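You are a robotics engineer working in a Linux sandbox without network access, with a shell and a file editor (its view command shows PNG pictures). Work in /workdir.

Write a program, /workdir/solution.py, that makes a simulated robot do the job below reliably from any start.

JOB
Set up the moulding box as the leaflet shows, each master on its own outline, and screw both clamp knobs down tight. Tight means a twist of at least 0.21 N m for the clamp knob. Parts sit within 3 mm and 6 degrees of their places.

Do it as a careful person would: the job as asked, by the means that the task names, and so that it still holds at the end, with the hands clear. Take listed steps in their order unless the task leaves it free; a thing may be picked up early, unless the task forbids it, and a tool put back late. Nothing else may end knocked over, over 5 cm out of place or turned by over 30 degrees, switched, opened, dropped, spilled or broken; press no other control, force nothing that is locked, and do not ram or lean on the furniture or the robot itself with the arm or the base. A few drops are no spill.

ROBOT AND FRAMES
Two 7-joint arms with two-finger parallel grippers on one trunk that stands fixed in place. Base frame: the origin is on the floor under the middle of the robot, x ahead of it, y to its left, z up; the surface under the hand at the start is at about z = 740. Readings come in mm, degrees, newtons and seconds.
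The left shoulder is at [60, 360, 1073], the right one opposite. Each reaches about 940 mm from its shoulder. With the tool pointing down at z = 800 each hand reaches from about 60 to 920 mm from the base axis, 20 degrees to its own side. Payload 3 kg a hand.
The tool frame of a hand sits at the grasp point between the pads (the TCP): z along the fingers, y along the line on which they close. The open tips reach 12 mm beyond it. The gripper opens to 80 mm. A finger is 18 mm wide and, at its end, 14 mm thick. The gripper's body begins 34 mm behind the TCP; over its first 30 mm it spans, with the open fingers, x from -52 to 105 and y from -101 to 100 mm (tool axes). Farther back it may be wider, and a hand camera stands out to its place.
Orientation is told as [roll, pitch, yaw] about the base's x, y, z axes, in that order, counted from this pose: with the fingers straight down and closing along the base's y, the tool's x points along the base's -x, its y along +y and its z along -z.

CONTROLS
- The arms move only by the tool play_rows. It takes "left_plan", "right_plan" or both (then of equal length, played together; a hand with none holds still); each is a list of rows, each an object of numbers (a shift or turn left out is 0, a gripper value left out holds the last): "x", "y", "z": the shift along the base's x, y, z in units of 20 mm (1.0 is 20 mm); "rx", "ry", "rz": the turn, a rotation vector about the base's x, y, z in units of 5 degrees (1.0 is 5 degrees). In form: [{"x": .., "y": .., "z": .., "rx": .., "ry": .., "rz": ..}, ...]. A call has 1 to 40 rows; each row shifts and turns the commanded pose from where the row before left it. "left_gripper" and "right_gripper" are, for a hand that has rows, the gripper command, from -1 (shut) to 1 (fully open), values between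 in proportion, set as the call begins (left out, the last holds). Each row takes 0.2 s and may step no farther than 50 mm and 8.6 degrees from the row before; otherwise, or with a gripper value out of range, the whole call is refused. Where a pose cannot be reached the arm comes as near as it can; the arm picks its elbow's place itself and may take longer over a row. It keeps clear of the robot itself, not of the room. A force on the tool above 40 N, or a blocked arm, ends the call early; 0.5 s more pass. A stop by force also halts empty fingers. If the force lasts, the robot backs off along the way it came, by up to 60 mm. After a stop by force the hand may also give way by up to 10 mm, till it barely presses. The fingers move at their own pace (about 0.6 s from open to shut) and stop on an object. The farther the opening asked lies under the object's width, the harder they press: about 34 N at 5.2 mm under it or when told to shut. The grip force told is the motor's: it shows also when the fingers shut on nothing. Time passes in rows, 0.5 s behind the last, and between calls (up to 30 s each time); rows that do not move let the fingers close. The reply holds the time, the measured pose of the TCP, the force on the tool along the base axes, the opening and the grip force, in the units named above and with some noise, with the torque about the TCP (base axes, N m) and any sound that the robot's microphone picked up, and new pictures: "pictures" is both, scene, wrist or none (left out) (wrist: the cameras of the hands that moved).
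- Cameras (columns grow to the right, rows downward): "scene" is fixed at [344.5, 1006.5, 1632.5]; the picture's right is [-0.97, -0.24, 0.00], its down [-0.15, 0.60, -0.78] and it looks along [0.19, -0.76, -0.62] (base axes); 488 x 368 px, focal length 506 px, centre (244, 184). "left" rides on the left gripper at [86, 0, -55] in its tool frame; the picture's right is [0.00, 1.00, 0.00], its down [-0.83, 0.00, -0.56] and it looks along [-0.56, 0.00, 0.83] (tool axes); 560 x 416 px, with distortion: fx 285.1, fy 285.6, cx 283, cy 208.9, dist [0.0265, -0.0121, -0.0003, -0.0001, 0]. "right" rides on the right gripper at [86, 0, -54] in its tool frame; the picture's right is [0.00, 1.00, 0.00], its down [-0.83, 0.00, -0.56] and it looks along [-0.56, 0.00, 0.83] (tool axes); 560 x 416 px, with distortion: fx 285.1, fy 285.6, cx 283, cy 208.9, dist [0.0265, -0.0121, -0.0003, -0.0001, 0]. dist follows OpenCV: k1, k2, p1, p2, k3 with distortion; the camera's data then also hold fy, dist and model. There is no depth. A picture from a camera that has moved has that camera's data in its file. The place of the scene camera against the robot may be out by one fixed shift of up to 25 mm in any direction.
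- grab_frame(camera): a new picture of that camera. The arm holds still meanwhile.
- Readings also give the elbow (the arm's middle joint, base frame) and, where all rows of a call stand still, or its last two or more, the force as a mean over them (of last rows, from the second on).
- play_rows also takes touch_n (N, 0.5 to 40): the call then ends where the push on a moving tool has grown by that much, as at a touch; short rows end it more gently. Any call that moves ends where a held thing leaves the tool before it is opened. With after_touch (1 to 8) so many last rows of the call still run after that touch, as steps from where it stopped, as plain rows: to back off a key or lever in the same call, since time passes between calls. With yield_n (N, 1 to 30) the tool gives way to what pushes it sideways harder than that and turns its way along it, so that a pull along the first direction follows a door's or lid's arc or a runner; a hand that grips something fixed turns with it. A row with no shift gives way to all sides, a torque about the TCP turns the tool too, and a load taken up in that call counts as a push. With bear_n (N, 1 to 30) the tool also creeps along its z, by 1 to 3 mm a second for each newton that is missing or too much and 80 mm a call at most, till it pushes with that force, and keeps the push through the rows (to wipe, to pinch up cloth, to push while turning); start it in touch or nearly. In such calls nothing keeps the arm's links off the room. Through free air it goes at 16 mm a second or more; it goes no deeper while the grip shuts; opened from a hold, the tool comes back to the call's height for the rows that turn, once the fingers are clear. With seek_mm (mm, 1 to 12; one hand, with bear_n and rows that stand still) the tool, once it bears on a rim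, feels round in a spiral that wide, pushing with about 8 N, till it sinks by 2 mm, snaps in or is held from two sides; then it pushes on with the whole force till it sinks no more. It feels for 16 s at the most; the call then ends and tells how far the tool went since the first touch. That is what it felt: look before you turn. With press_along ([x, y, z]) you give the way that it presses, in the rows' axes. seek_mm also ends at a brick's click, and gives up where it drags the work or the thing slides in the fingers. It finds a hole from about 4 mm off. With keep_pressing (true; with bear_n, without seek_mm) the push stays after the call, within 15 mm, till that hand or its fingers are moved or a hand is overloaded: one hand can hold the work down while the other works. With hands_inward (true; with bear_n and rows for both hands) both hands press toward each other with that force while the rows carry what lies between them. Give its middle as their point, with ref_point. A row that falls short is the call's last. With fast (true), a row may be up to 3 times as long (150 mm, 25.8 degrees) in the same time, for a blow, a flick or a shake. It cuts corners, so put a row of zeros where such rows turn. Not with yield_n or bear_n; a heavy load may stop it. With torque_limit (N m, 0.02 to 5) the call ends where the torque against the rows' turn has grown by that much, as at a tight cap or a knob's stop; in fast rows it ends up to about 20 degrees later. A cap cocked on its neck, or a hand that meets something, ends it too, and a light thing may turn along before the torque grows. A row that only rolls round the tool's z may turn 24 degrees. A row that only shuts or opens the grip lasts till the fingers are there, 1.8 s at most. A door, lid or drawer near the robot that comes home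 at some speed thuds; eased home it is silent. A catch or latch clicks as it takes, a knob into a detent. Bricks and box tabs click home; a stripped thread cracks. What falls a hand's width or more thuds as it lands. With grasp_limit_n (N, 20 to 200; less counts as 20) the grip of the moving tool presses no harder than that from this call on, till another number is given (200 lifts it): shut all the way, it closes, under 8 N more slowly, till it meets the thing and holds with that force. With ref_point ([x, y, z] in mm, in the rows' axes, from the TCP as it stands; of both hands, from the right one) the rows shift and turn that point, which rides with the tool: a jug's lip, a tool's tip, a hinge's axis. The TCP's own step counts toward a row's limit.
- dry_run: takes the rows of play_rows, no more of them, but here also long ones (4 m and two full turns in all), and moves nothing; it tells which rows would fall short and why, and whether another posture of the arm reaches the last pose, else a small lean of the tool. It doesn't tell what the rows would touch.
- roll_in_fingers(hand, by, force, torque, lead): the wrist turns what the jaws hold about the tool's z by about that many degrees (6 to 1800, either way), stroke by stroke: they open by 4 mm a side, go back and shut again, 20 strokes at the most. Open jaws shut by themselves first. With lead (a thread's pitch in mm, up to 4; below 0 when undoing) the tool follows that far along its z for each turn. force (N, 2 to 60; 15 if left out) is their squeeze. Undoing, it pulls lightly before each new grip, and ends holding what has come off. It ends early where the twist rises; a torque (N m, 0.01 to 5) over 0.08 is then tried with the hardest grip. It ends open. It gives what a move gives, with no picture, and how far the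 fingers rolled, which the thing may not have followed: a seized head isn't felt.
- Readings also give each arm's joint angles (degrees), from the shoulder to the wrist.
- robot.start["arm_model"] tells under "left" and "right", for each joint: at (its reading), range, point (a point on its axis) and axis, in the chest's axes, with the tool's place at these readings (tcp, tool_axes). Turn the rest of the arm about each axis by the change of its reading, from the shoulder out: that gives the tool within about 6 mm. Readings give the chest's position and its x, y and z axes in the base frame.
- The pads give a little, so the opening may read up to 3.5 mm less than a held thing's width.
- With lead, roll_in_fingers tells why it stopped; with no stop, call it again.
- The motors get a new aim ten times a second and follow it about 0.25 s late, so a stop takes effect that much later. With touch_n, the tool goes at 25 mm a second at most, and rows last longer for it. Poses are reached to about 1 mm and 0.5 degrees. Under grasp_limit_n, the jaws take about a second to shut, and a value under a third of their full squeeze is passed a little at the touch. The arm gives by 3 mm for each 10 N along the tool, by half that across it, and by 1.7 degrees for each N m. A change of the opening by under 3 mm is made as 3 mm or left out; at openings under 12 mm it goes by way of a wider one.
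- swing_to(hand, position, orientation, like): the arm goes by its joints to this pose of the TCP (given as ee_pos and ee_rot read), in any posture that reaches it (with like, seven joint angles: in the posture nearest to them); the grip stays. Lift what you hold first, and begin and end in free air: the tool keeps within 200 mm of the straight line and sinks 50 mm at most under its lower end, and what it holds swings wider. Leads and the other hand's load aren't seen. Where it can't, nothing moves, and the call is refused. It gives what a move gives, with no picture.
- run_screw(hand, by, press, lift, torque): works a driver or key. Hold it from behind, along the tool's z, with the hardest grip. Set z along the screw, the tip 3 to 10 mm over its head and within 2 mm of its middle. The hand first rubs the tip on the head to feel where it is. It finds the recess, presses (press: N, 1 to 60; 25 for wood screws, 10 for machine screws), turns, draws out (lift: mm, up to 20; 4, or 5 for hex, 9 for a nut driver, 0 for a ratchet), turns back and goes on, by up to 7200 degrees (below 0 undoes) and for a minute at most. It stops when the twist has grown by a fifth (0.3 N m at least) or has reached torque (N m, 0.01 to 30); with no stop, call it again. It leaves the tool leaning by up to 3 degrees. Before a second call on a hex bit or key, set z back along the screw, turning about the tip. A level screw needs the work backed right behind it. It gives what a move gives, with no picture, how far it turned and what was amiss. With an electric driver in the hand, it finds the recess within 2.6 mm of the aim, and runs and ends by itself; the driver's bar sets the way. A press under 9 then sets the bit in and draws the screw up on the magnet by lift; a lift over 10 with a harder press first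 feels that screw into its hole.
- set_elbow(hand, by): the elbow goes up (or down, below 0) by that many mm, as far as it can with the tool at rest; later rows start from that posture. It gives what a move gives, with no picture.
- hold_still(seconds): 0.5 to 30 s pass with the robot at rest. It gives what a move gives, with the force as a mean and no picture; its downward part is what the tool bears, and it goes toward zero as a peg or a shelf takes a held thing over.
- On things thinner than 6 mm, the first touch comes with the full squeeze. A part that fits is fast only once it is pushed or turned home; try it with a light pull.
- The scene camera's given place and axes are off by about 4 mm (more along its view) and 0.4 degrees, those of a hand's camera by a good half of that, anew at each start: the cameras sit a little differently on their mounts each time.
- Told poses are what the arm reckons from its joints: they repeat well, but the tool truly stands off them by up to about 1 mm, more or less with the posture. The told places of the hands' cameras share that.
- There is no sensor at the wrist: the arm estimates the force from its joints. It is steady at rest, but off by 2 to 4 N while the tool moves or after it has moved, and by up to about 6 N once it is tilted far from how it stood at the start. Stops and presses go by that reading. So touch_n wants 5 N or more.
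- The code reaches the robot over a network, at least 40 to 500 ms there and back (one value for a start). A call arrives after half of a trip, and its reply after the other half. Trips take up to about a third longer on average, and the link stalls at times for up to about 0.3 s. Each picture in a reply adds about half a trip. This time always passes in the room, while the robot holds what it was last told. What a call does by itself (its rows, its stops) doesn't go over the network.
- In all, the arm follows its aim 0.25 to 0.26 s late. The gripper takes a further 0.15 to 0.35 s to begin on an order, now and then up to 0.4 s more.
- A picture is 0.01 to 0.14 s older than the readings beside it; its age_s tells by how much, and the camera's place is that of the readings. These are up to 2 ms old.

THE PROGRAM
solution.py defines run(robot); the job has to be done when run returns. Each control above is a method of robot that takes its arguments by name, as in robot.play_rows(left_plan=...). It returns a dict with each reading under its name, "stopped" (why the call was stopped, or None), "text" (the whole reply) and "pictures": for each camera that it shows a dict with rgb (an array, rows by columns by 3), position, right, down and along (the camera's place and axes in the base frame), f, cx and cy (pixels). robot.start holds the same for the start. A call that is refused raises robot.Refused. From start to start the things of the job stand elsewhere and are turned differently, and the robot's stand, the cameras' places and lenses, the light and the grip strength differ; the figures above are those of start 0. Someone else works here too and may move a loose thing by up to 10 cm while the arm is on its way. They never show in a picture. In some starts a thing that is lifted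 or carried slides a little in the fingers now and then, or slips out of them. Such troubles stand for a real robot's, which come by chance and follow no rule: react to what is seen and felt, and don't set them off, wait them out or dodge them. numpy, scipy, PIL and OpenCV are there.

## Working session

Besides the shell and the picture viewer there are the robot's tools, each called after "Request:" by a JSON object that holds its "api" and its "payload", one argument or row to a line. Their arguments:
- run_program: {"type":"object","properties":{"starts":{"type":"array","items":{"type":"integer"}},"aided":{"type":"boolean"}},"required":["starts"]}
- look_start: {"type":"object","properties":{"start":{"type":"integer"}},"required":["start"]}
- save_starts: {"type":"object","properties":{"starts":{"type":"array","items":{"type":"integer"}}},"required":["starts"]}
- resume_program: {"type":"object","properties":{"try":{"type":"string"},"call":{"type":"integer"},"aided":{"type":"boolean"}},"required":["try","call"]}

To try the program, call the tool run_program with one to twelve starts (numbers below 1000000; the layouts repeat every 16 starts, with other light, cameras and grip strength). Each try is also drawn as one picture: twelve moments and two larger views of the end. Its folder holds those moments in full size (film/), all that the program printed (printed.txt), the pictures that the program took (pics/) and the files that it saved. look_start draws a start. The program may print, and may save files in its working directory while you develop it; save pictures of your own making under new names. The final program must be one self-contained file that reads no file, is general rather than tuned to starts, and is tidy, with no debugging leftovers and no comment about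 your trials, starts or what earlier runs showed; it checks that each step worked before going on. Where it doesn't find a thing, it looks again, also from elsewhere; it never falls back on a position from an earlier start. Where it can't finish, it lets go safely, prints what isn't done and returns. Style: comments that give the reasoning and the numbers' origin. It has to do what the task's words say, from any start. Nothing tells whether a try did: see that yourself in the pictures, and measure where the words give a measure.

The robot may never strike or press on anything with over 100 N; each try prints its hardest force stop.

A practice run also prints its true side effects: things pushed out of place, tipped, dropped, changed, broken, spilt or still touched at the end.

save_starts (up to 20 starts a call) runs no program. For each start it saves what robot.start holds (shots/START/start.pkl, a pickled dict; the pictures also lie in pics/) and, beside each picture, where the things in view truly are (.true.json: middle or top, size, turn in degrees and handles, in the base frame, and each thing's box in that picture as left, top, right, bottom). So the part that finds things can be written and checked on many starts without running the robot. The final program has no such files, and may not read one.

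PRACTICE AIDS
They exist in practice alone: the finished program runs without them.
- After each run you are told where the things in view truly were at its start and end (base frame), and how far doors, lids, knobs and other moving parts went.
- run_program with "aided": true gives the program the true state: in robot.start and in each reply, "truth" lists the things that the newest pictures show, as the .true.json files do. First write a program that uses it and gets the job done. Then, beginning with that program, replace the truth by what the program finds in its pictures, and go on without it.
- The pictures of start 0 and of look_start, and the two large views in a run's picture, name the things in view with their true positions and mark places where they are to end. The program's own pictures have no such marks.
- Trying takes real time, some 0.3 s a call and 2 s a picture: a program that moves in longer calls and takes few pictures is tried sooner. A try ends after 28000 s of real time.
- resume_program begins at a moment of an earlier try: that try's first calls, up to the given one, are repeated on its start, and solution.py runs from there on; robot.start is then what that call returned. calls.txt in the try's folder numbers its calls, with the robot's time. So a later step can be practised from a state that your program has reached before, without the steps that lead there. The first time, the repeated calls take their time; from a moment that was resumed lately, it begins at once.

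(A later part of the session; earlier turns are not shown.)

```bash
cd /workdir && cat src/d_arm.py src/e_planning.py
```

```text
# ---------------------------------------------------------------- the arms

DOWN = np.diag([-1.0, 1.0, -1.0, 1.0])  # the tool's axes at roll, pitch and yaw 0
Posture = namedtuple("Posture", "wrist slack bend twist")


def split_turn(pose):
    """A tool's orientation as a yaw, and a lean (rotation vector) that comes before it."""
    _, _, z, w = Rotation.from_matrix((pose @ DOWN)[:3, :3]).as_quat()
    yaw = np.degrees(2 * np.arctan2(z, w))
    return yaw, turn_between(DOWN, turn(z=-yaw) @ pose)


def tool_pose(position, yaw, lean=(0, 0, 0)):
    return shift(*position) @ turn(z=yaw) @ spin(lean) @ DOWN


def camera_pose(picture):
    left, _, right = np.linalg.svd(np.c_[picture["right"], picture["down"], picture["along"]])
    pose = shift(*picture["position"])
    pose[:3, :3] = left @ right
    return pose


class Link:
    """The robot, with its newest readings."""

    def __init__(self, robot):
        self.robot, self.readings = robot, dict(robot.start)

    def call(self, control, **arguments):
        try:
            reply = getattr(self.robot, control)(**arguments)
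        except self.robot.Refused as refusal:
            raise Trouble(f"{control} was refused: {refusal}") from refusal
        self.readings.update(reply)
        return reply


class Arm:
    """One arm with its gripper and its camera."""

    # From robot.start["arm_model"]: the lengths from shoulder to elbow to wrist,
    # the kink of the forearm's axis, and the wrist's place against the TCP.
    UPPER, LOWER, KINK = 326.6, 392.8, np.radians(12.1)
    WRIST_BACK, WRIST_OUT = 207.0, 88.0

    def __init__(self, link, hand):
        self.link, self.hand = link, hand
        self.side = 1 if hand == "left" else -1
        start = link.robot.start
        self.shoulder = np.add(start["arm_model"][hand]["point"][0], start["chest position"])
        self.mount = invert(self.pose) @ camera_pose(start["pictures"][hand])
        self.fix = np.eye(4)  # the camera's true place against its told one
        self.load = None  # what the fingers hold, as a Thing in the tool frame
        self.shunned = []  # poses at which something went wrong
        # Out to its own side, clear of the work and of the other arm.
        self.home = tool_pose((380, 600 * self.side, TABLE + 290), 0)

    def reading(self, name):
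        return self.link.readings[f"{self.hand}_{name}"]

    @property
    def pose(self):
        return shift(*self.reading("ee_pos")) @ turn(*self.reading("ee_rot")) @ DOWN

    @property
    def opening(self):
        return self.reading("width")

    def view(self, things):
        """A new picture of these known things, and of what else is there."""
        picture = self.link.call("grab_frame", camera=self.hand)["pictures"][self.hand]
        told = camera_pose(picture)
        tool = told @ invert(self.mount)
        load = [self.load.carried(tool)] if self.load else []
        return View(picture, told @ self.fix, tool, self.opening, things + load)

    def posture(self, pose):
        """The arm at this pose with its elbow up.

        slack: how much farther it could stretch. bend: the angle between
        forearm and tool. twist: the last joint's angle from the middle of its
        range of +-164 degrees. The wrist lies in the plane of forearm and tool,
        which depends on the wrist in turn: a few rounds settle that.
        """
        axis = pose[:3, 2]
        hub = pose[:3, 3] - self.WRIST_BACK * axis
        forearm, outward = unit(hub - self.shoulder), np.zeros(3)
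        for _ in range(4):
            outward = unit(0.2 * outward + forearm - axis * (forearm @ axis))
            wrist = hub - self.WRIST_OUT * outward
            way = wrist - self.shoulder
            span = length(way)
            cosine = (span ** 2 + self.LOWER ** 2 - self.UPPER ** 2) / (2 * span * self.LOWER)
            rise = np.arcsin(way[2] / span) - np.arccos(min(cosine, 1)) - self.KINK
            forearm = unit(way * (1, 1, 0)) * np.cos(rise) + (0, 0, np.sin(rise))
        bend = np.degrees(np.arctan2(forearm @ outward, forearm @ axis))
        roll = np.degrees(np.arctan2(-outward @ pose[:3, 1], -outward @ pose[:3, 0]))
        return Posture(wrist, self.UPPER + self.LOWER - span, bend, wrap(roll + 45 * self.side))

    def reaches(self, pose):
        """Within the arm's length and its joints' ranges, and with the wrist off the trunk."""
        wrist, slack, bend, twist = self.posture(pose)
        return 1 < slack < 470 and bend > 12 and abs(twist) < 152 and wrist[0] > 230

    def bearing(self, point):
        """The direction from the shoulder to a point."""
        return np.degrees(np.arctan2(point[1] - self.shoulder[1], point[0] - self.shoulder[0]))

    def yaw(self, pose):
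        """The tool's yaw, counted so that a change of it never passes the joint's stop."""
        rough = self.posture(pose).twist + self.bearing(pose[:3, 3]) - 45 * self.side
        return rough + wrap(split_turn(pose)[0] - rough)

    def line(self, start, goal, step):
        """Poses along the straight way, at most a step and 8 degrees apart."""
        ends = [np.r_[pose[:3, 3], self.yaw(pose), split_turn(pose)[1]] for pose in (start, goal)]
        change = ends[1] - ends[0]
        count = max(1, length(change[:3]) / step, (abs(change[3]) + length(change[4:])) / 8)
        return [tool_pose(at[:3], at[3], at[4:])
                for at in np.linspace(*ends, int(np.ceil(count)) + 1)[1:]]

    def play(self, rows, **options):
        reply = self.link.call("play_rows", **{f"{self.hand}_plan": rows}, **options)
        if self.load and ("left the tool" in (reply["stopped"] or "") or self.opening < 4):
            raise Dropped(self)
        return reply

    def move(self, *corners, step=40, **options):
        """Go straight from corner to corner. Tells whether the last one was come to.

        The rows start from the measured pose, so the small lag that the arm
        rests with drops out of a move that goes on in the same direction.
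        """
        poses = [self.pose]
        for corner in corners:
            if len(poses) > 1:  # the arm lags: a row at rest keeps it from cutting the corner
                poses.append(poses[-1])
            poses += self.line(poses[-1], corner, step)
        rows = [dict(zip(("x", "y", "z", "rx", "ry", "rz"), map(float, np.r_[
            (b[:3, 3] - a[:3, 3]) / 20, turn_between(a, b) / 5])))
            for a, b in zip(poses, poses[1:])]
        stopped = any(self.play(rows[first:first + 40], **options)["stopped"]
                      for first in range(0, len(rows), 40))
        return not stopped and max(apart(self.pose, poses[-1])) < 5

    def rise(self, height, step=12):
        return self.move(shift(z=height) @ self.pose, step=step)

    def feel(self, goal):
        """Go slowly toward a pose till something is touched. Tells how far short it stopped."""
        self.move(goal, step=3, touch_n=8)  # 8 N: twice the error of the force in motion
        return length(self.pose[:3, 3] - goal[:3, 3])

    def grip(self, opening):
        """Open the fingers to so many mm; 0 shuts them with full force."""
        self.play([{}], **{f"{self.hand}_gripper": float(np.clip(opening / 40 - 1, -1, 1))})

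    def raise_elbow(self):
        """The elbow drifts sideways as the arm works; posture() needs it at the top."""
        joints = self.reading("joint angles")
        if abs(joints[2]) > 15 and abs(joints[1]) > 15:
            self.link.call("set_elbow", hand=self.hand, by=300)


class Dropped(Trouble):
    """What a hand held has slipped out of it."""

    def __init__(self, arm):
        super().__init__(f"the {arm.load.shape.name} slipped out of the fingers")
        self.thing, arm.load = arm.load.carried(arm.pose), None
# ---------------------------------------------------------------- planning

Grasp = namedtuple("Grasp", "pose width cost")  # the TCP's pose in the part's frame
Plan = namedtuple("Plan", "cost arm grasp goal")  # goal: the pose in which the part is left
HOVER = 55.0  # from this high over a grasp, the camera has the part in mid-picture
WIDER_TO_TAKE, WIDER_TO_LEAVE = 12.0, 7.0
# Turns at which flat pads meet a master's outline squarely from both sides, best first.
FIRM_TURNS = {FROG: (0, 140, 45, 90, 20, 160), HEART: (30, 145, 90, 10),
              BUTTERFLY: (0, 55, 125, 85)}
UP = np.array([0.0, 0.0, 1.0])
HANDY = np.array([540.0, 0.0])  # both arms reach this place on the table with ease


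def cost_of(plan):
    return plan.cost if plan else np.inf


def hand_boxes(opening):
    """The hand as boxes (x0, x1, y0, y1, z0, z1) in the tool frame, from pictures of it."""
    boxes = [(-23, 23, -102, 102, -45, -34), (-30, 30, -103, 103, -112, -45),  # body
             (-53, -28, -20, 20, -83, -43), (28, 80, -7, 7, -100, -68),  # plug, camera's stalk
             (75, 108, -20, 20, -85, -47), (100, 117, -20, 20, -80, -56),  # camera
             (-48, 48, -103, 98, -155, -112), (-55, 55, -55, 55, -290, -155)]  # wrist
    for inner, outer, z0, z1 in ((0, 14, -7, 12), (2, 21, -17, -7), (8, 27, -34, -17)):
        boxes += [(-10, 10, opening / 2 + inner, opening / 2 + outer, z0, z1),
                  (-10, 10, -opening / 2 - outer, -opening / 2 - inner, z0, z1)]
    return np.array(boxes, float).reshape(-1, 3, 2)


def box_distance(points, boxes):
    """The least distance from any of the points to any of the boxes."""
    if len(points) == 0:
        return np.inf
    outside = np.maximum(boxes[:, None, :, 0] - points, points - boxes[:, None, :, 1])
    return float(np.sqrt((np.maximum(outside, 0) ** 2).sum(2).min()))


def lowest(pose, opening, load=None):
    """The height of the lowest point of the hand and of its load."""
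    height = pose[2, 3] + (hand_boxes(opening) * pose[2, :3, None]).min(2).sum(1).min()
    return min(height, load.carried(pose).corners[:, 2].min()) if load else height


def on_table(shape, pose):
    """The pose raised or lowered so that the shape touches the table."""
    return shift(z=TABLE - moved(pose, shape.corners)[:, 2].min()) @ pose


def upright(pose):
    """The pose set flat on the table."""
    return shift(*pose[:2, 3], TABLE) @ turn(z=heading(pose))


class Room:
    """The things that the hand has to keep clear of, as a cloud of points."""

    def __init__(self, things):
        self.points = np.vstack([np.zeros((0, 3))]
                                + [moved(thing.pose, thing.shape.skin) for thing in things])

    def gap_to(self, thing):
        return box_distance(moved(invert(thing.pose), self.points), thing.shape.bounds[None])

    def clearance(self, arm, pose, opening, load=None):
        """The gap between these things and the hand with its load, up to 30 mm."""
        points = self.points[self.points[:, 2] > lowest(pose, opening, load) - 30]
        points = points[np.abs(points[:, :2] - pose[:2, 3]).max(1) < 380]
        local, boxes = moved(invert(pose), points), hand_boxes(opening)
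        near = ((local > boxes[..., 0].min(0) - 30) & (local < boxes[..., 1].max(0) + 30)).all(1)
        gap = min(30, box_distance(local[near], boxes))
        if len(points):  # the wrist's housing is a ball of some 65 mm
            gap = min(gap, np.linalg.norm(points - arm.posture(pose).wrist, axis=1).min() - 65)
        if load:
            gap = min(gap, box_distance(moved(invert(load.pose), local), load.shape.bounds[None]))
        return gap

    def access(self, arm, pose, opening):
        """What it costs to come straight down to a pose and to leave it; inf if it can't be."""
        column = [shift(z=height) @ pose for height in (0, 20, HOVER, 90)]
        if lowest(pose, opening) < TABLE + 1 or not all(map(arm.reaches, column[::3])):
            return np.inf
        gaps = []
        for at in column:
            gaps.append(self.clearance(arm, at, opening))
            if gaps[-1] < 1.2:
                return np.inf
        posture = arm.posture(pose)
        across = ramp(-arm.side * arm.bearing(pose[:3, 3]), 30, 60)  # over to the other side
        failures = sum(np.less(apart(pose, other), (70, 8)).all() for other in arm.shunned)
        return (10 / min(gaps) + 4 * ramp(gaps[-1], 20, 5) + 40 / posture.slack
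                + (posture.twist / 130) ** 4 + 2 * across + 6 * failures)

    def route(self, arm, goal):
        """Corners of a free way to the goal: up, across and down.

        It runs as low as it safely can, but always higher than a standing
        wall, as loose things may have been moved. Where the leaflet is in the
        way, it draws back toward the shoulder first.
        """
        def drawn_back(pose, by):
            inward = (arm.shoulder - pose[:3, 3]) * (1, 1, 0)
            return shift(*inward * min(by / length(inward), 0.35)) @ pose

        ends, hand = (arm.pose, goal), (arm.opening, arm.load)
        if length((goal - arm.pose)[:2, 3]) < 8 and apart(*ends)[1] < 8:  # just up or down
            return [goal]
        needed = min(10, *(self.clearance(arm, shift(z=HOVER) @ end, *hand) - 1 for end in ends))
        for back, level in itertools.product((0, 70, 150, 240), (56, 76, 96, 120, 170)):
            high = [shift(z=max(0, TABLE + level - lowest(end, *hand))) @ end for end in ends]
            across = [high[0], *(drawn_back(at, back) for at in high if back), high[1]]
            way = itertools.chain(*(arm.line(a, b, 15) for a, b in zip(across, across[1:])))
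            if all(arm.posture(at).slack > 0.5 and lowest(at, *hand) > TABLE + 50
                   and self.clearance(arm, at, *hand) > needed for at in way):
                corners = [*across, goal]
                return [b for a, b in zip([ends[0]] + corners, corners)
                        if not np.allclose(a, b)] or [goal]
        raise Trouble("there is no free way for the hand")


def pinch(shape, frame):
    """A frame moved midway between pads that close along its y, and their distance then."""
    points = moved(invert(frame), shape.edges[0])
    touched = points[np.abs(points[:, 0]) < 9, 1]
    width = 32.0 if shape is KNOB else np.ptp(touched)  # pads meet the knob's lobes
    return frame @ shift(y=(touched.min() + touched.max()) / 2), width


def seating_grasps(shape):
    """The grasps from above with which a part can be put in its seat."""
    # Each spot: the part's turn under the hand, x along the pads, the TCP's height, a cost.
    leans = (0, 10, -10, 20, -20, 30, -30)
    if shape is LONG_WALL:
        # Taken off its middle, the notch that is nearer to the camera is in the picture.
        spots = [(yaw, x, 36, cost) for yaw in (0, 180)
                 for x, cost in ((-25, 0), (-45, 2), (25, 3), (-65, 5))]
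    elif shape is END_WALL:
        # Off its middle and high up, or the hand would meet the stud beside it.
        spots = [(yaw, x, z, abs(x) / 50 + z / 10 - 4)
                 for yaw in (0, 180) for x in (0, -20, 20) for z in (40, 43)]
    elif shape is STRAP:
        spots = [(yaw, x * sign, 0, cost) for yaw, sign in ((0, 1), (180, -1))
                 for x, cost in ((2, 0), (-8, 1), (16, 2))]
    elif shape is KNOB:
        # It is turned about the tool's axis, so the hand leans no more than the pads give.
        spots, leans = [(yaw, 0, 15, 0) for yaw in range(0, 360, 60)], (0, 3, -3)
    else:
        spots = [(yaw + half, 0, 14, rank / 2) for half in (0, 180)
                 for rank, yaw in enumerate(FIRM_TURNS[shape])]
    found = []
    for yaw, x, z, cost in spots:
        frame, width = pinch(shape, turn(z=yaw) @ shift(x))
        for lean in leans:
            # The lowest corner of the pads stays 1.6 mm over the part's underside.
            z_tips = 1.6 + 12 * np.cos(np.radians(lean)) + 10 * np.sin(np.radians(abs(lean)))
            pose = frame @ shift(z=max(z, z_tips)) @ turn(y=lean) @ DOWN
            found.append(Grasp(pose, width, cost + abs(lean) / 5 + (shape is KNOB) * abs(lean)))
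    return found


def seating_plan(room, arms, thing, seat_pose):
    """The best way to take a thing where it is and leave it at this pose, if there is one."""
    best = None
    for grasp in sorted(seating_grasps(thing.shape), key=cost_of):
        if grasp.cost + 1 >= cost_of(best):
            break
        for arm in arms:
            take = grasp.cost + room.access(arm, thing.pose @ grasp.pose,
                                            grasp.width + WIDER_TO_TAKE)
            for twin in thing.shape.twins:
                if take < cost_of(best):
                    cost = take + room.access(arm, seat_pose @ twin @ grasp.pose,
                                              grasp.width + WIDER_TO_LEAVE)
                    if cost < cost_of(best):
                        best = Plan(cost, arm, grasp, seat_pose @ twin)
    return best


def pinches(thing):
    """Frames on a part for the middle between the pads, with y as the closing line."""
    shape = thing.shape
    if shape in WALLS:
        out = 70 if shape is LONG_WALL else 22  # as near to an end as the notch allows
        frames = [shift(x, 0, z) for x in (0, -out, out) for z in (10, 36)]
        frames += [shift(x, y, 0) @ turn(x=90) for x in (-out, out) for y in (-3, 3)]
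    elif shape is STRAP:
        frames = [shift(x, 0, z) for x in (2, -10, 20) for z in (2, 8)]
        frames += [shift(0, y, z) @ turn(z=90) for y in (-4, 4) for z in (2, 8)]
    else:
        yaws = list(range(0, 180, 15))
        if 30 < tilt(thing.pose) < 150:  # on its edge, just one line across it is level
            yaws = [np.degrees(np.arctan2(thing.pose[2, 1], thing.pose[2, 0]))]
        frames = [turn(z=yaw) @ shift(z=z) for yaw in yaws
                  for z in ((8, 13) if shape is KNOB else (4, 8, 12))]
    return [pinch(shape, frame) for frame in frames]


def next_rests(thing, frame):
    """How a part, pinched in this frame, can be stood: (its direction that is up, a cost).

    The hand can turn a part by a quarter turn at most, about the closing line.
    So a part that is upside down first goes on its edge, and a wall that lies
    flat, which the pads can take only by its edges, first goes on its end.
    """
    shape, closing = thing.shape, frame[:3, 1]
    if abs(closing[2]) < 0.5 and tilt(thing.pose) < 115:
        # A low part that is let go at a slant just falls flat.
        slants = (0,) if shape in WALLS else (0, -10, 10, -20, 20, -30, 30)
        return [(moved(spin(slant * closing), UP), abs(slant) / 6) for slant in slants]
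    slants = (0,) if shape in WALLS else (0, -4, 4, -8, 8)
    return [(moved(spin(slant * closing), side * frame[:3, 0]), 8 + abs(slant) / 2)
            for side in (-1, 1) for slant in slants]


def turning_grasps(thing):
    """Grasps with which a part can be brought nearer to upright: (grasp, what is then up)."""
    found, now_up = [], thing.pose[2, :3]
    for frame, width in pinches(thing):
        closing, anchor = frame[:3, 1], frame[:3, 3]
        if abs(closing @ now_up) > 0.6:
            continue
        opening = width + WIDER_TO_TAKE
        level = unit(np.cross(closing, now_up))
        for (up, cost), side, lean, depth in itertools.product(
                next_rests(thing, frame), (-1, 1), range(-40, 60, 5), (2.5, 9)):
            pose = np.eye(4)
            pose[:3, :3] = np.c_[side * level, side * closing, np.cross(level, closing)]
            pose = pose @ turn(y=lean) @ DOWN
            lean_then = np.degrees(np.arccos(np.clip(-pose[:3, 2] @ up, -1, 1)))
            if lean_then > 60 or (up[2] < 0.8 and up @ now_up > 0.9):  # too flat, or no gain
                continue
            # Start with the anchor well on the pads, then keep the hand off the table.
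            pose[:3, 3] = anchor - depth * pose[:3, 2]
            rest = on_table(thing.shape, upended(up))
            for stand, margin in ((thing.pose, 1.6), (rest, 2.6)):
                pose[:3, 3] += stand[2, :3] * max(0, TABLE + margin - lowest(stand @ pose, opening))
            x, _, z = moved(invert(pose), anchor)
            if (abs(x) < 7.5 and z < 10 and box_distance(
                    moved(invert(pose), thing.shape.skin), hand_boxes(opening + 8)) > 2):
                cost += (abs(lean) + lean_then) / 20 + (x ** 2 + (z - 2.5) ** 2) / 25
                found.append((Grasp(pose, width, cost + length(anchor - thing.shape.middle) / 20), up))
    return sorted(found, key=lambda entry: entry[0].cost)


def free_spots(room, table, near):
    """Places within the table's outline, with a cost: near ones with room around are cheap."""
    grid = itertools.product(*map(np.arange, table.min(0), table.max(0), (30, 30)))
    spots = []
    for spot in grid:
        free = min(np.linalg.norm(room.points[:, :2] - spot, axis=1).min(),
                   30 + cv2.pointPolygonTest(table, tuple(map(float, spot)), True))
        if free > 40:
            spots.append((length(spot - near[:2]) / 70 + 400 / min(free, 130), spot))
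    return sorted(spots, key=lambda entry: entry[0])


def resting_plan(room, arm, shape, grasp, up, spots, near, cost_after=lambda goal: 0):
    """Where on the table this arm can best stand a part that it holds so, with `up` up."""
    rest = on_table(shape, upended(up))
    rest = shift(*-moved(rest, shape.middle)[:2]) @ rest
    plans = []
    for spot_cost, spot in spots[:150]:
        goals = [shift(*spot) @ turn(z=yaw) @ rest for yaw in range(0, 360, 30)]
        here = [Plan(spot_cost + apart(goal @ grasp.pose, near)[1] / 120
                     + room.access(arm, goal @ grasp.pose, grasp.width + WIDER_TO_TAKE),
                     arm, grasp, goal) for goal in goals if room.gap_to(Thing(shape, goal)) > 22]
        plans += sorted((plan for plan in here if plan.cost < np.inf), key=cost_of)[:4]
        if len(plans) >= 100:
            break
    # Working out what comes after is slow, so only the likeliest are followed up.
    best = None
    for rank, plan in enumerate(sorted(plans, key=cost_of)[:40]):
        if best and (rank >= 12 or plan.cost + 4 >= best.cost):
            break
        cost = plan.cost + cost_after(plan.goal)
        if cost < cost_of(best):
            best = plan._replace(cost=cost)
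    return best


def turning_plan(room, arms, thing, table, seating_cost):
    """The best way to stand a part elsewhere, more upright, so that the work can go on."""
    shape = thing.shape

    def cost_after(goal):
        if tilt(goal) < 45:
            return seating_cost(Thing(shape, upright(goal)))
        return min((grasp.cost + room.access(arm, goal @ grasp.pose, grasp.width + WIDER_TO_TAKE)
                    for grasp, _ in turning_grasps(Thing(shape, goal))[:40:2] for arm in arms),
                   default=np.inf)

    options = []
    for grasp, up in turning_grasps(thing):
        if len(options) >= 6 and grasp.cost + 1 >= options[-1][0]:
            break
        for arm in arms:
            cost = grasp.cost + room.access(arm, thing.pose @ grasp.pose,
                                            grasp.width + WIDER_TO_TAKE)
            if cost < np.inf:
                options = sorted(options + [(cost, arm, grasp, up)], key=lambda entry: entry[0])[:6]
    spots = free_spots(room, table, HANDY)
    for cost, arm, grasp, up in options:
        plan = resting_plan(room, arm, shape, grasp, up, spots, thing.pose @ grasp.pose, cost_after)
        if plan:
            return plan._replace(cost=cost + plan.cost)
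    return None


def screwing_plan(room, arms, knob):
    """The hand and the grasp with which to turn a knob that sits on its stud."""
    plans = [Plan(grasp.cost + room.access(arm, knob.pose @ grasp.pose, grasp.width + WIDER_TO_TAKE),
                  arm, grasp, knob.pose) for grasp in seating_grasps(KNOB) for arm in arms]
    best = min(plans, key=cost_of)
    return best if best.cost < np.inf else None
```

```bash
cd /workdir && cat src/f_scene.py src/g_job.py src/z_main.py dev/tail.py
```

```text
# ---------------------------------------------------------------- what is where

WORKTOP = (340, 1020, -540, 740)  # x and y of all that the arms can get at
FOUND = 0.4  # right poses score 0.55 and more, wrong ones under 0.35


class Seat(Thing):
    """A part's place in the board's frame. entry: from how high over it the part is guided."""

    def __init__(self, shape, pose, entry):
        super().__init__(shape, pose)
        self.entry, self.filled, self.tight = entry, False, shape is not KNOB


def leaflet_steps():
    """The seats, step by step in the leaflet's order."""
    ends = (np.eye(4), turn(z=180))
    return (
        [Seat(shape, shift(x, 0, BOARD_TOP), 5) for shape, x in zip(MASTERS, KEY_X.values())],
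        [Seat(LONG_WALL, end @ shift(0, LONG_GROOVE_Y, GROOVE_FLOOR), 6) for end in ends],
        [Seat(END_WALL, end @ shift(END_GROOVE_X, 0, GROOVE_FLOOR) @ turn(z=90), WALL_HEIGHT)
         for end in ends],
        [Seat(STRAP, end @ shift(STUD_X - STRAP_HOLE_X, 0, HEEL_TOP), STUD_TOP - HEEL_TOP)
         for end in ends],
        [Seat(KNOB, end @ shift(STUD_X, 0, KNOB_LOOSE), STUD_TOP - KNOB_LOOSE) for end in ends])


def overlap(a, b):
    """Whether the middle of either thing lies within the other."""
    return any(box_distance(moved(invert(one.pose), [other.middle]), one.shape.bounds[None]) < 3
               for one, other in ((a, b), (b, a)))


def best_of(fits):
    return max(fits, key=lambda found: found.score, default=Fit(None, 0.0, 0.0))


class Scene:
    """What is known of the table, and the ways of looking at it."""

    def __init__(self, robot):
        self.link = Link(robot)
        self.arms = [Arm(self.link, hand) for hand in ("left", "right")]
        self.steps = leaflet_steps()
        self.seats = list(itertools.chain(*self.steps))
        self.board = self.leaflet = None  # their poses
        self.table = None  # an outline within which there surely is table top
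        self.loose = []  # the parts that lie about, where they were last seen
        self.lost = []  # parts that are no longer there, where they were last known to be

    def on_board(self, but=None):
        things = [Thing(POSTS, np.eye(4))] + [seat for seat in self.seats if seat.filled]
        return [thing.carried(self.board) for thing in things if thing is not but]

    def things(self, but=None):
        things = [thing for thing in self.loose if thing is not but]
        if self.leaflet is not None:
            things += [Thing(LEAFLET, self.leaflet), Thing(BOARD, self.board), *self.on_board(but)]
        return things

    def travel(self, arm, goal):
        """Take a hand to a pose by a free way, with the other hand out of the way."""
        other = self.arms[arm is self.arms[0]]
        if goal is not arm.home and max(apart(other.pose, other.home)) > 10:
            self.travel(other, other.home)
        for _ in range(2):
            arm.raise_elbow()
            if arm.move(*Room(self.things()).route(arm, goal), step=30 if arm.load else 42):
                return
            if self.link.readings["stopped"]:
                break
        arm.shunned.append(goal)
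        raise Trouble(f"the {arm.hand} hand did not get where it was sent")

    def overview(self):
        """Pictures of the whole table, from over the leaflet's height of 265 mm."""
        views = []
        for arm in self.arms:
            arm.grip(80)
            for x in (660, 430):
                goal = tool_pose((x, 70 + 310 * arm.side, TABLE + 280), 0)
                if self.leaflet is None:
                    arm.move(goal)
                else:
                    self.travel(arm, goal)
                views.append(arm.view())
        return views

    def views_round(self, spot, height, arm=None):
        """Pictures of a spot from three sides, from as near to this height as the hand gets."""
        arm = arm or min(self.arms, key=lambda arm: length(arm.shoulder - spot))
        room, bearing, views = Room(self.things()), arm.bearing(spot), []
        if not arm.load:
            arm.grip(80)
        for yaw in (bearing - 75, bearing, bearing + 75):
            # So far behind the spot, the camera has it in the middle of the picture.
            over = spot + moved(turn(z=yaw), (45 - 0.48 * height, 0, height))
            goals = (tool_pose(over + moved(turn(z=bearing), (-back, 0, up)), yaw)
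                     for back in range(0, 300, 25) for up in (0, 35, 70))
            for goal in goals:
                if (arm.reaches(goal) and arm.posture(goal).slack > 15
                        and room.clearance(arm, goal, arm.opening, arm.load) > 20):
                    self.travel(arm, goal)
                    views.append(arm.view())
                    break
        if not views:
            raise Trouble("there is no place to look from")
        return views

    def find_board(self, views):
        clears = [view.clear_of([]) for view in views]
        found = best_of(fit(views, clears, BOARD, pose, reaches=(10, 6, 4, 3, 2))
                        for pose in footprint_peaks(views, clears, BOARD, WORKTOP, 4, 3))
        if found.score < FOUND:
            raise Trouble("the board is not to be seen")
        self.board = found.pose

    def calibrate(self, arm, far_views):
        """Find the camera's true place on the hand, from the board seen from several sides.

        Only from near do the outlines tell for sure which way round the board lies.
        """
        arm.fix = np.eye(4)
        views = self.views_round(self.board[:3, 3], 175, arm) + far_views
        clears = [view.clear_of(self.on_board()) for view in views]
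        results = []
        for board in (self.board, self.board @ turn(z=180)):
            def arrange(unknowns, view):
                return (shift(*unknowns[:2]) @ board @ turn(z=unknowns[2]),
                        view.camera @ nudge(unknowns[3:]))

            # The task puts the mount's error at 2 to 3 mm and 0.25 degrees.
            unknowns = align(views, clears, BOARD, arrange,
                             (9, 9, 9, 3, 3, 4, 0.3, 0.3, 0.3), (8, 5, 3, 2, 2))
            pose, fix = arrange(unknowns, views[0])[0], nudge(unknowns[3:])
            fixed = [view.corrected(fix) for view in views]
            results.append((judge(fixed, clears, BOARD, pose), fix, fixed))
            print("  calibrate", arm.hand, unknowns.round(2), results[-1][0][1:])  # DEBUG
        found, arm.fix, views = max(results, key=lambda result: result[0].score)
        if found.score < FOUND:
            raise Trouble("the board is not to be seen from near")
        self.board = found.pose
        return views

    def look_round(self):
        """Find the board, the leaflet and the parts that stand upright on the table."""
        self.leaflet = None
        views = self.overview()
        self.find_board(views)
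        self.leaflet = find_leaflet(views)
        views = self.calibrate(self.arms[1], views[2:]) + self.calibrate(self.arms[0], views[:2])
        clears = [view.clear_of(self.things()) for view in views]
        fits = [(shape, fit(*best_views(views, clears, Thing(shape, pose)), shape, pose))
                for shape in dict.fromkeys(self.missing())
                for pose in footprint_peaks(views, clears, shape, WORKTOP, 2, 6)]
        for shape, found in sorted(fits, key=lambda entry: -entry[1].score):
            thing = Thing(shape, found.pose)
            if (found.score > FOUND and shape in self.missing()
                    and not any(overlap(thing, other) for other in self.loose)):
                self.loose.append(thing)
                print("  found", shape.name, thing.middle.round(1), round(heading(thing.pose), 1), round(found.score, 2))  # DEBUG
        standing = np.vstack([thing.corners for thing in self.things()])
        self.table = cv2.convexHull(
            standing[standing[:, 2] < TABLE + 6, :2].astype(np.float32))[:, 0]

    def missing(self):
        """The shapes of the parts whose whereabouts are not known."""
        shapes = [seat.shape for seat in self.seats if not seat.filled]
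        for thing in self.loose + [arm.load for arm in self.arms if arm.load]:
            shapes.remove(thing.shape)
        return shapes

    def clears_for(self, views, shape, height):
        """Masks for a search: without the like-coloured things, and what may hide the part."""
        things = self.things()
        alike = [thing for thing in things if thing.shape.colour in (shape.colour, "paper")]
        return [view.clear_of(alike) * view.clear_of(things, height) for view in views]

    def search(self, views, shape, window):
        """Look closely at each likely spot in these pictures. Tells whether the part was there."""
        spots = []
        for height in (TABLE, TABLE + BOARD_TOP + 1, TABLE + HEEL_TOP + 1):
            for spot in colour_spots(views, self.clears_for(views, shape, height), shape, window, 2):
                if all(length(spot - other) > shape.radius for other in spots):
                    spots.append(spot)
        guesses = []
        for spot in spots:
            guess = Thing(shape, shift(*spot - shape.middle))
            guesses.append(any_pose(*best_views(
                views, self.clears_for(views, shape, spot[2]), guess), shape, spot))
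            print("  spot", spot, guesses[-1][1:], round(tilt(guesses[-1].pose)))  # DEBUG
        for guess in sorted(guesses, key=lambda found: -found.score)[:2]:
            thing = Thing(shape, guess.pose)
            if guess.score > FOUND / 2 and self.examine(
                    thing, self.views_round(thing.middle, 80 + shape.radius)):
                return True
        return False

    def examine(self, guess, views):
        """Find in close pictures how a part lies that is about there, and note it."""
        shape = guess.shape
        clears = self.clears_for(views, shape, guess.middle[2])
        found = best_of([fit(views, clears, shape, guess.pose, ANY_WAY),
                         any_pose(views, clears, shape, guess.middle)])
        thing = Thing(shape, found.pose)
        if shape is STRAP and tilt(thing.pose) > 90:  # its two faces are alike
            thing.pose = thing.pose @ about(shape.middle, turn(x=180))
        if tilt(thing.pose) < 8 and thing.pose[2, 3] < TABLE + 4:
            thing.pose = fit(views, clears, shape, upright(thing.pose)).pose
        print("  examined", shape.name, thing.middle.round(1), "tilt", round(tilt(thing.pose)), round(heading(thing.pose)), found[1:])  # DEBUG
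        if found.score < FOUND or any(overlap(thing, other) for other in self.loose):
            return False
        for seat in self.seats:
            if seat.shape is shape and not seat.filled and self.is_home(seat, thing.pose):
                seat.filled = True
                return True
        self.loose.append(thing)
        return True

    def is_home(self, seat, pose):
        """Whether a part at this pose is in its seat, as far as pictures can tell."""
        want = seat.carried(self.board)
        angle = min(apart(pose, want.pose @ twin)[1] for twin in seat.shape.twins)
        return (length(Thing(seat.shape, pose).middle - want.middle) < 3
                and (tilt(pose) if seat.shape is KNOB else angle) < 6)

    def find_missing(self):
        """Search for each missing part: first where it was lost, then all over the table."""
        while self.lost:
            thing = self.lost.pop()
            x, y, _ = thing.middle
            reach = 110 + thing.shape.radius  # it may have been moved by 100 mm
            self.search(self.views_round(np.array([x, y, TABLE]), 230), thing.shape,
                        (x - reach, x + reach, y - reach, y + reach))
        if self.missing():
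            views = self.overview() + self.views_round(self.board[:3, 3], 230)
            for shape in self.missing():
                self.search(views, shape, WORKTOP)
# ---------------------------------------------------------------- the job

PITCH = 1.25  # of the studs' M8 thread
TWIST = 0.3  # N m: the 0.21 asked for, and a margin for the arm's estimate of it
PATIENCE = 14  # moves and mishaps that one part may take
AWKWARD = 20  # from this cost of a plan on, it may pay to set the part down and take it anew
# Spreads in the tool's axes for a part that has stayed put in the fingers, and one that has slid.
HELD_FIRM = (0.7, 0.7, 0.7, 0.7, 1, 2)
HELD_SLID = (3, 0.7, 5, 0.7, 6, 2)


class Job(Scene):
    """The handling of the parts."""

    def take(self, thing, plan):
        """Pick a part up. Tells whether it was done; if the part has shifted, it is not."""
        arm, grasp, shape = plan.arm, plan.grasp, thing.shape
        opening = grasp.width + WIDER_TO_TAKE
        self.travel(arm, shift(z=HOVER) @ thing.pose @ grasp.pose)
        arm.grip(opening)
        view = arm.view()
        clear = view.clear_of(self.things(but=thing), thing.middle[2])
        spreads = (20, 20, 0.7, 0.3, 0.3, 20) if tilt(thing.pose) < 2 else (6, 6, 0.7, 2, 2, 6)
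        found = fit([view], [clear], shape, thing.pose, spreads, reaches=(10, 6, 4, 3, 2, 2))
        print("take", shape.name, arm.hand, "cost", round(plan.cost, 1), "lean", round(180 - tilt(thing.pose @ grasp.pose)), (found.pose[:3, 3] - thing.pose[:3, 3]).round(1), turn_between(thing.pose, found.pose).round(1), np.round(found[1:], 2))  # DEBUG
        shifted = np.greater(apart(found.pose, thing.pose), (8, 8)).any()
        if found.score > 0.5:
            thing.pose = found.pose
            if shifted:
                return False
        at = thing.pose @ grasp.pose
        self.loose.remove(thing)
        try:
            if found.score <= 0.5:
                raise Trouble(f"the {shape.name} is no longer where it was")
            arm.move(shift(z=35) @ at, step=12)
            if arm.feel(at) > 2.5:
                arm.shunned.append(at)
                raise Trouble(f"the fingers met something at the {shape.name}")
            arm.grip(0)
            print("  width", arm.opening, "for", round(grasp.width, 1), arm.reading("grasp_force"), (arm.pose[:3, 3] - at[:3, 3]).round(1))  # DEBUG
            if not -4 < arm.opening - grasp.width < 3:
                arm.shunned.append(at)
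                arm.grip(max(opening, arm.opening + WIDER_TO_LEAVE))
                raise Trouble(f"the fingers did not close on the {shape.name} as they should")
        except Trouble:
            self.lost.append(thing)
            raise
        # The pads have drawn the part to the middle between them.
        held = invert(arm.pose) @ thing.pose
        arm.load = Thing(shape, shift(y=-(held @ grasp.pose)[1, 3]) @ held)
        arm.view()  # DEBUG
        arm.rise(30, step=10)
        return True

    def look_at_load(self, arm, view):
        """See how the part sits in the fingers now."""
        shape, known = arm.load.shape, arm.load.carried(view.tool)
        clears = [view.clear_of(self.on_board(), known.middle[2])]
        firm = fit([view], clears, shape, known.pose, HELD_FIRM, view.tool)
        slid = best_of(
            fit([view], clears, shape, view.tool @ slide @ arm.load.pose, HELD_SLID, view.tool,
                (12, 8, 5, 3, 2, 2))
            for slide in (np.eye(4), shift(z=5), turn(y=8), turn(y=-8)))
        for name, one in (("firm", firm), ("slid", slid)):  # DEBUG
            change = invert(view.tool) @ one.pose  # DEBUG
            print("  ", name, (moved(change, shape.middle) - arm.load.middle).round(1), turn_between(arm.load.pose, change).round(1), np.round(one[1:], 2), arm.opening)  # DEBUG
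        found = slid if slid.score > firm.score + 0.15 else firm
        if found.score < 0.25:
            raise Trouble(f"the {shape.name} sits askew in the fingers")
        return invert(view.tool) @ found.pose, found is slid

    def look_at_board(self, view, load=None):
        """The board as this picture has it, which shares the picture's errors with the load."""
        hiding = self.on_board() + self.loose + ([load.carried(view.tool)] if load else [])
        found = fit([view], [view.clear_of(hiding)], BOARD, self.board,
                    (3, 3, 0.5, 0.01, 0.01, 1), reaches=(8, 5, 3, 2, 2))
        print("   board", (found.pose[:3, 3] - self.board[:3, 3]).round(2), turn_between(self.board, found.pose).round(2), np.round(found[1:], 2))  # DEBUG
        if found.score < FOUND:
            raise Trouble("the board is no longer where it was")
        self.board = found.pose

    def lower_into(self, arm, seat, place):
        """Bring the held part down into a place on the board. Tells whether it went in."""
        def aim(height):
            return shift(z=height) @ self.board @ place @ invert(held)

        # A first look from over the studs, a second from as low as they hide nothing.
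        held = arm.load.pose
        for height in (max(STUD_TOP + 12 - place[2, 3], seat.entry + 30), max(seat.entry + 12, 42)):
            self.travel(arm, aim(height))
            view = arm.view()
            held, has_slid = self.look_at_load(arm, view)
            if has_slid:
                arm.load.pose = held
            self.look_at_board(view, Thing(seat.shape, held))
        arm.move(aim(seat.entry + 12), step=12)
        arm.move(aim(seat.entry + 4), step=3)
        print("   off aim", (arm.pose[:3, 3] - aim(seat.entry + 4)[:3, 3]).round(2), turn_between(aim(0), arm.pose).round(2))  # DEBUG
        # What misses its key, groove or stud stays 5 mm high or more.
        arm.feel(aim(-5))
        print("   stopped", (arm.pose[:3, 3] - aim(0)[:3, 3]).round(2), arm.reading("ft_force"), arm.reading("ft_torque"))  # DEBUG
        for _ in range(2):
            if arm.pose[2, 3] - aim(0)[2, 3] > 3.2:
                arm.play([{}] * 5, bear_n=10, seek_mm=4, press_along=[0, 0, -1])
                print("   SEEK", (arm.pose[:3, 3] - aim(0)[:3, 3]).round(2), self.link.readings["stopped"])  # DEBUG
        return arm.pose[2, 3] - aim(0)[2, 3] <= 3.2

    def put_in(self, arm, seat, goal):
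        """Seat the held part, let go of it and see that it is in."""
        place = invert(self.board) @ goal
        if not any(self.lower_into(arm, seat, place) for _ in range(2)):
            raise Trouble(f"the {seat.shape.name} does not go in")
        arm.load, seat.filled, seat.pose = None, True, place
        arm.grip(arm.opening + WIDER_TO_LEAVE + 1)
        arm.rise(HOVER)
        view = arm.view()
        self.look_at_board(view)
        self.check_seat([view], seat)

    def check_seat(self, views, seat):
        want = seat.carried(self.board)
        clears = [view.clear_of(self.on_board(but=seat), want.middle[2]) for view in views]
        yaws = (0, 20, 40) if seat.shape is KNOB else (0,)
        found = best_of(fit(views, clears, seat.shape, want.pose @ turn(z=yaw),
                            (2, 2, 1, 1.5, 1.5, 10 if seat.shape is KNOB else 3)) for yaw in yaws)
        print("   placed", seat.shape.name, (moved(found.pose, seat.shape.middle) - want.middle).round(2), turn_between(want.pose, found.pose).round(1), np.round(found[1:], 2))  # DEBUG
        if found.score < 0.25 or not self.is_home(seat, found.pose):
            print("   CHECK FAILED")  # DEBUG

    def set_down(self, arm, goal):
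        """Stand the held part on the table at this pose."""
        shape = arm.load.shape
        self.travel(arm, shift(z=40) @ goal @ invert(arm.load.pose))
        try:
            arm.load.pose = self.look_at_load(arm, arm.view())[0]
        except Trouble:
            pass  # then it is set down by feel alone
        at = goal @ invert(arm.load.pose)
        arm.move(shift(z=max(20, TABLE + 20 - lowest(at, arm.opening))) @ at, step=8)
        arm.feel(shift(z=-20) @ at)
        thing, arm.load = arm.load.carried(arm.pose), None
        print("  set down", shape.name, thing.middle.round(1), (arm.pose[:3, 3] - at[:3, 3]).round(1), "tilt", round(tilt(thing.pose)))  # DEBUG
        arm.grip(arm.opening + WIDER_TO_TAKE)
        arm.rise(max(HOVER, thing.corners[:, 2].max() + 25 - lowest(arm.pose, arm.opening)))
        if tilt(thing.pose) < 4:
            thing.pose = upright(thing.pose)
            self.loose.append(thing)
            return
        self.loose.append(thing)  # for the hand to keep clear of while it looks
        views = self.views_round(thing.middle, 80 + shape.radius)
        self.loose.remove(thing)
        if not self.examine(thing, views):
            self.lost.append(thing)
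            raise Trouble(f"the {shape.name} did not stay where it was set down")

    def put_aside(self, arm):
        """Set down, upright and anywhere, a part that could not be seated."""
        room, grasp = Room(self.things()), Grasp(invert(arm.load.pose), arm.opening, 0)
        now = arm.load.carried(arm.pose)
        plan = resting_plan(room, arm, now.shape, grasp, now.pose[2, :3],
                            free_spots(room, self.table, now.middle), arm.pose)
        if plan is None:
            raise Trouble(f"there is no place for the {now.shape.name}")
        self.set_down(arm, plan.goal)

    def tighten(self, seat):
        """Screw down a knob that sits on its stud."""
        room = Room(self.things(but=seat))
        plan = screwing_plan(room, self.arms, seat.carried(self.board))
        if plan is None:
            raise Trouble("no hand can turn the clamp knob")
        arm, grasp = plan.arm, plan.grasp
        self.travel(arm, shift(z=HOVER) @ self.board @ seat.pose @ grasp.pose)
        arm.grip(grasp.width + WIDER_TO_TAKE)
        self.look_at_board(arm.view())
        at = self.board @ seat.pose @ grasp.pose
        arm.move(shift(z=30) @ at, step=12)
        if arm.feel(at) > 2.5:
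            raise Trouble("the fingers met something at the clamp knob")
        for _ in range(5):
            reply = self.link.call("roll_in_fingers", hand=arm.hand, by=1800, force=20,
                                   torque=TWIST, lead=PITCH)
            print("   rolled", reply["fingers rolled"], (arm.pose[:3, 3] - at[:3, 3]).round(2), reply["stopped"])  # DEBUG
            if reply["stopped"]:
                break
        seat.pose = shift(z=KNOB_TIGHT - seat.pose[2, 3]) @ seat.pose
        arm.rise(HOVER)
        if "torque asked" not in (reply["stopped"] or ""):
            raise Trouble("the clamp knob did not come tight")
        view = arm.view()
        self.look_at_board(view)
        self.check_seat([view], seat)
        seat.tight = True

    def fill_one(self, seats):
        """Seat one part of this step, or else bring one nearer to that."""
        def seatings(room, thing):
            return {seat: seating_plan(room, self.arms, thing, self.board @ seat.pose)
                    for seat in seats if seat.shape is thing.shape and tilt(thing.pose) < 25}

        parts = [thing for thing in self.loose if any(thing.shape is seat.shape for seat in seats)]
        if not parts:
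            raise Trouble(f"the {seats[0].shape.name} is not to be found")
        # What has fallen on the board is in the way of the others.
        plate = Room([Thing(BOARD, self.board)])
        parts = [thing for thing in parts if plate.gap_to(thing) < 4] or parts
        rooms = {thing: Room(self.things(but=thing)) for thing in parts}
        plans = {(thing, seat): plan for thing in parts
                 for seat, plan in seatings(rooms[thing], thing).items()}

        def cost_with_twin(pair):
            twin = [cost_of(plan) for (thing, seat), plan in plans.items()
                    if thing is not pair[0] and seat is not pair[1] and thing.shape is pair[0].shape]
            return cost_of(plans[pair]) + 0.9 * min([*twin, 2 * AWKWARD])

        thing, seat = min(plans, key=cost_with_twin, default=(None, None))
        plan = plans.get((thing, seat))
        if cost_of(plan) > AWKWARD:
            for part, room in rooms.items():
                detour = turning_plan(room, self.arms, part, self.table, lambda stood, room=room: min(
                    map(cost_of, seatings(room, stood).values())))
                print("  detour", part.shape.name, round(cost_of(detour), 1), "direct", round(cost_of(plan), 1))  # DEBUG
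                if cost_of(detour) < cost_of(plan):
                    thing, seat, plan = part, None, detour
                    break
        if not plan:
            raise Trouble(f"no hand can get at the {parts[0].shape.name}")
        if self.take(thing, plan):
            if seat:
                self.put_in(plan.arm, seat, plan.goal)
            else:
                self.set_down(plan.arm, plan.goal)

    def undone(self):
        return [seat for seat in self.seats if not (seat.filled and seat.tight)]

    def advance(self):
        """Do the next thing that is to be done."""
        if self.table is None:
            self.look_round()
        for arm in self.arms:
            if arm.load:
                self.put_aside(arm)
        self.find_missing()
        for step in self.steps:
            for seat in step:
                if seat.filled and not seat.tight:
                    return self.tighten(seat)
            if not all(seat.filled for seat in step):
                return self.fill_one([seat for seat in step if not seat.filled])

    def do(self):
        fewest, rounds = len(self.seats), 0
        while self.undone() and rounds < PATIENCE:
            try:
                self.advance()
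            except Trouble as trouble:
                print(f"Trouble: {trouble}.")
                if isinstance(trouble, Dropped):
                    self.lost.append(trouble.thing)
            rounds = 0 if len(self.undone()) < fewest else rounds + 1
            fewest = min(fewest, len(self.undone()))
        for arm in self.arms:
            self.travel(arm, arm.home)
        for seat in self.undone():
            print(f"Not done: a {seat.shape.name} is not {'tight' if seat.filled else 'in place'}.")
def run(robot):
    Job(robot).do()
def run(robot):
    import pickle, time, traceback
    np.set_printoptions(suppress=True, linewidth=200, legacy="1.25")
    log = []
    plain = Arm.view
    def view(self, picture=None):
        if picture is None:
            picture = self.link.call("grab_frame", camera=self.hand)["pictures"][self.hand]
        v = plain(self, picture)
        import sys
        entry = dict(picture); entry["rgb"] = cv2.imencode(".png", picture["rgb"])[1]
        log.append(dict(pic=entry, hand=self.hand, camera=v.camera, tool=v.tool, opening=self.opening, fix=self.fix, by=sys._getframe(1).f_code.co_name,
                        load=self.load and (self.load.shape.name, self.load.pose.copy()), board=job.board, leaflet=job.leaflet, t=self.link.readings["t"],
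                        placed=[(t.shape.name, t.pose) for t in job.seats if t.filled], loose=[(t.shape.name, t.pose) for t in job.loose], truth=self.link.readings.get("truth")))
        print("      [pic %d #%d t=%.0f]" % (len(log) - 1, count[0], self.link.readings["t"]))
        return v
    Arm.view = view
    calls = open("replies.txt", "w")
    plain_call = Link.call
    count = [0]
    def call(self, control, **arguments):
        count[0] += 1
        brief = {k: (len(v) if k.endswith("_plan") else v) for k, v in arguments.items()}
        calls.write(f"#{count[0]} {control} {brief}\n"); calls.flush()
        reply = plain_call(self, control, **arguments)
        if control != "grab_frame":
            h = arguments.get("hand") or ("left" if "left_plan" in arguments else "right")
            o = "right" if h == "left" else "left"
            calls.write("    " + " | ".join(l for l in reply["text"].splitlines() if not l.startswith((o + "_", "chest", "truth")) and "elbow" not in l)[:900] + "\n"); calls.flush()
        return reply
    Link.call = call
    job = Job(robot)
    t0 = time.time()
    try:
        job.do()
    finally:
        pickle.dump(log, open("log.pkl", "wb"))
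        print("\n" * 3 + " " * 1500 + "real %.0f cpu %.0f" % (time.time() - t0, time.process_time()))
```

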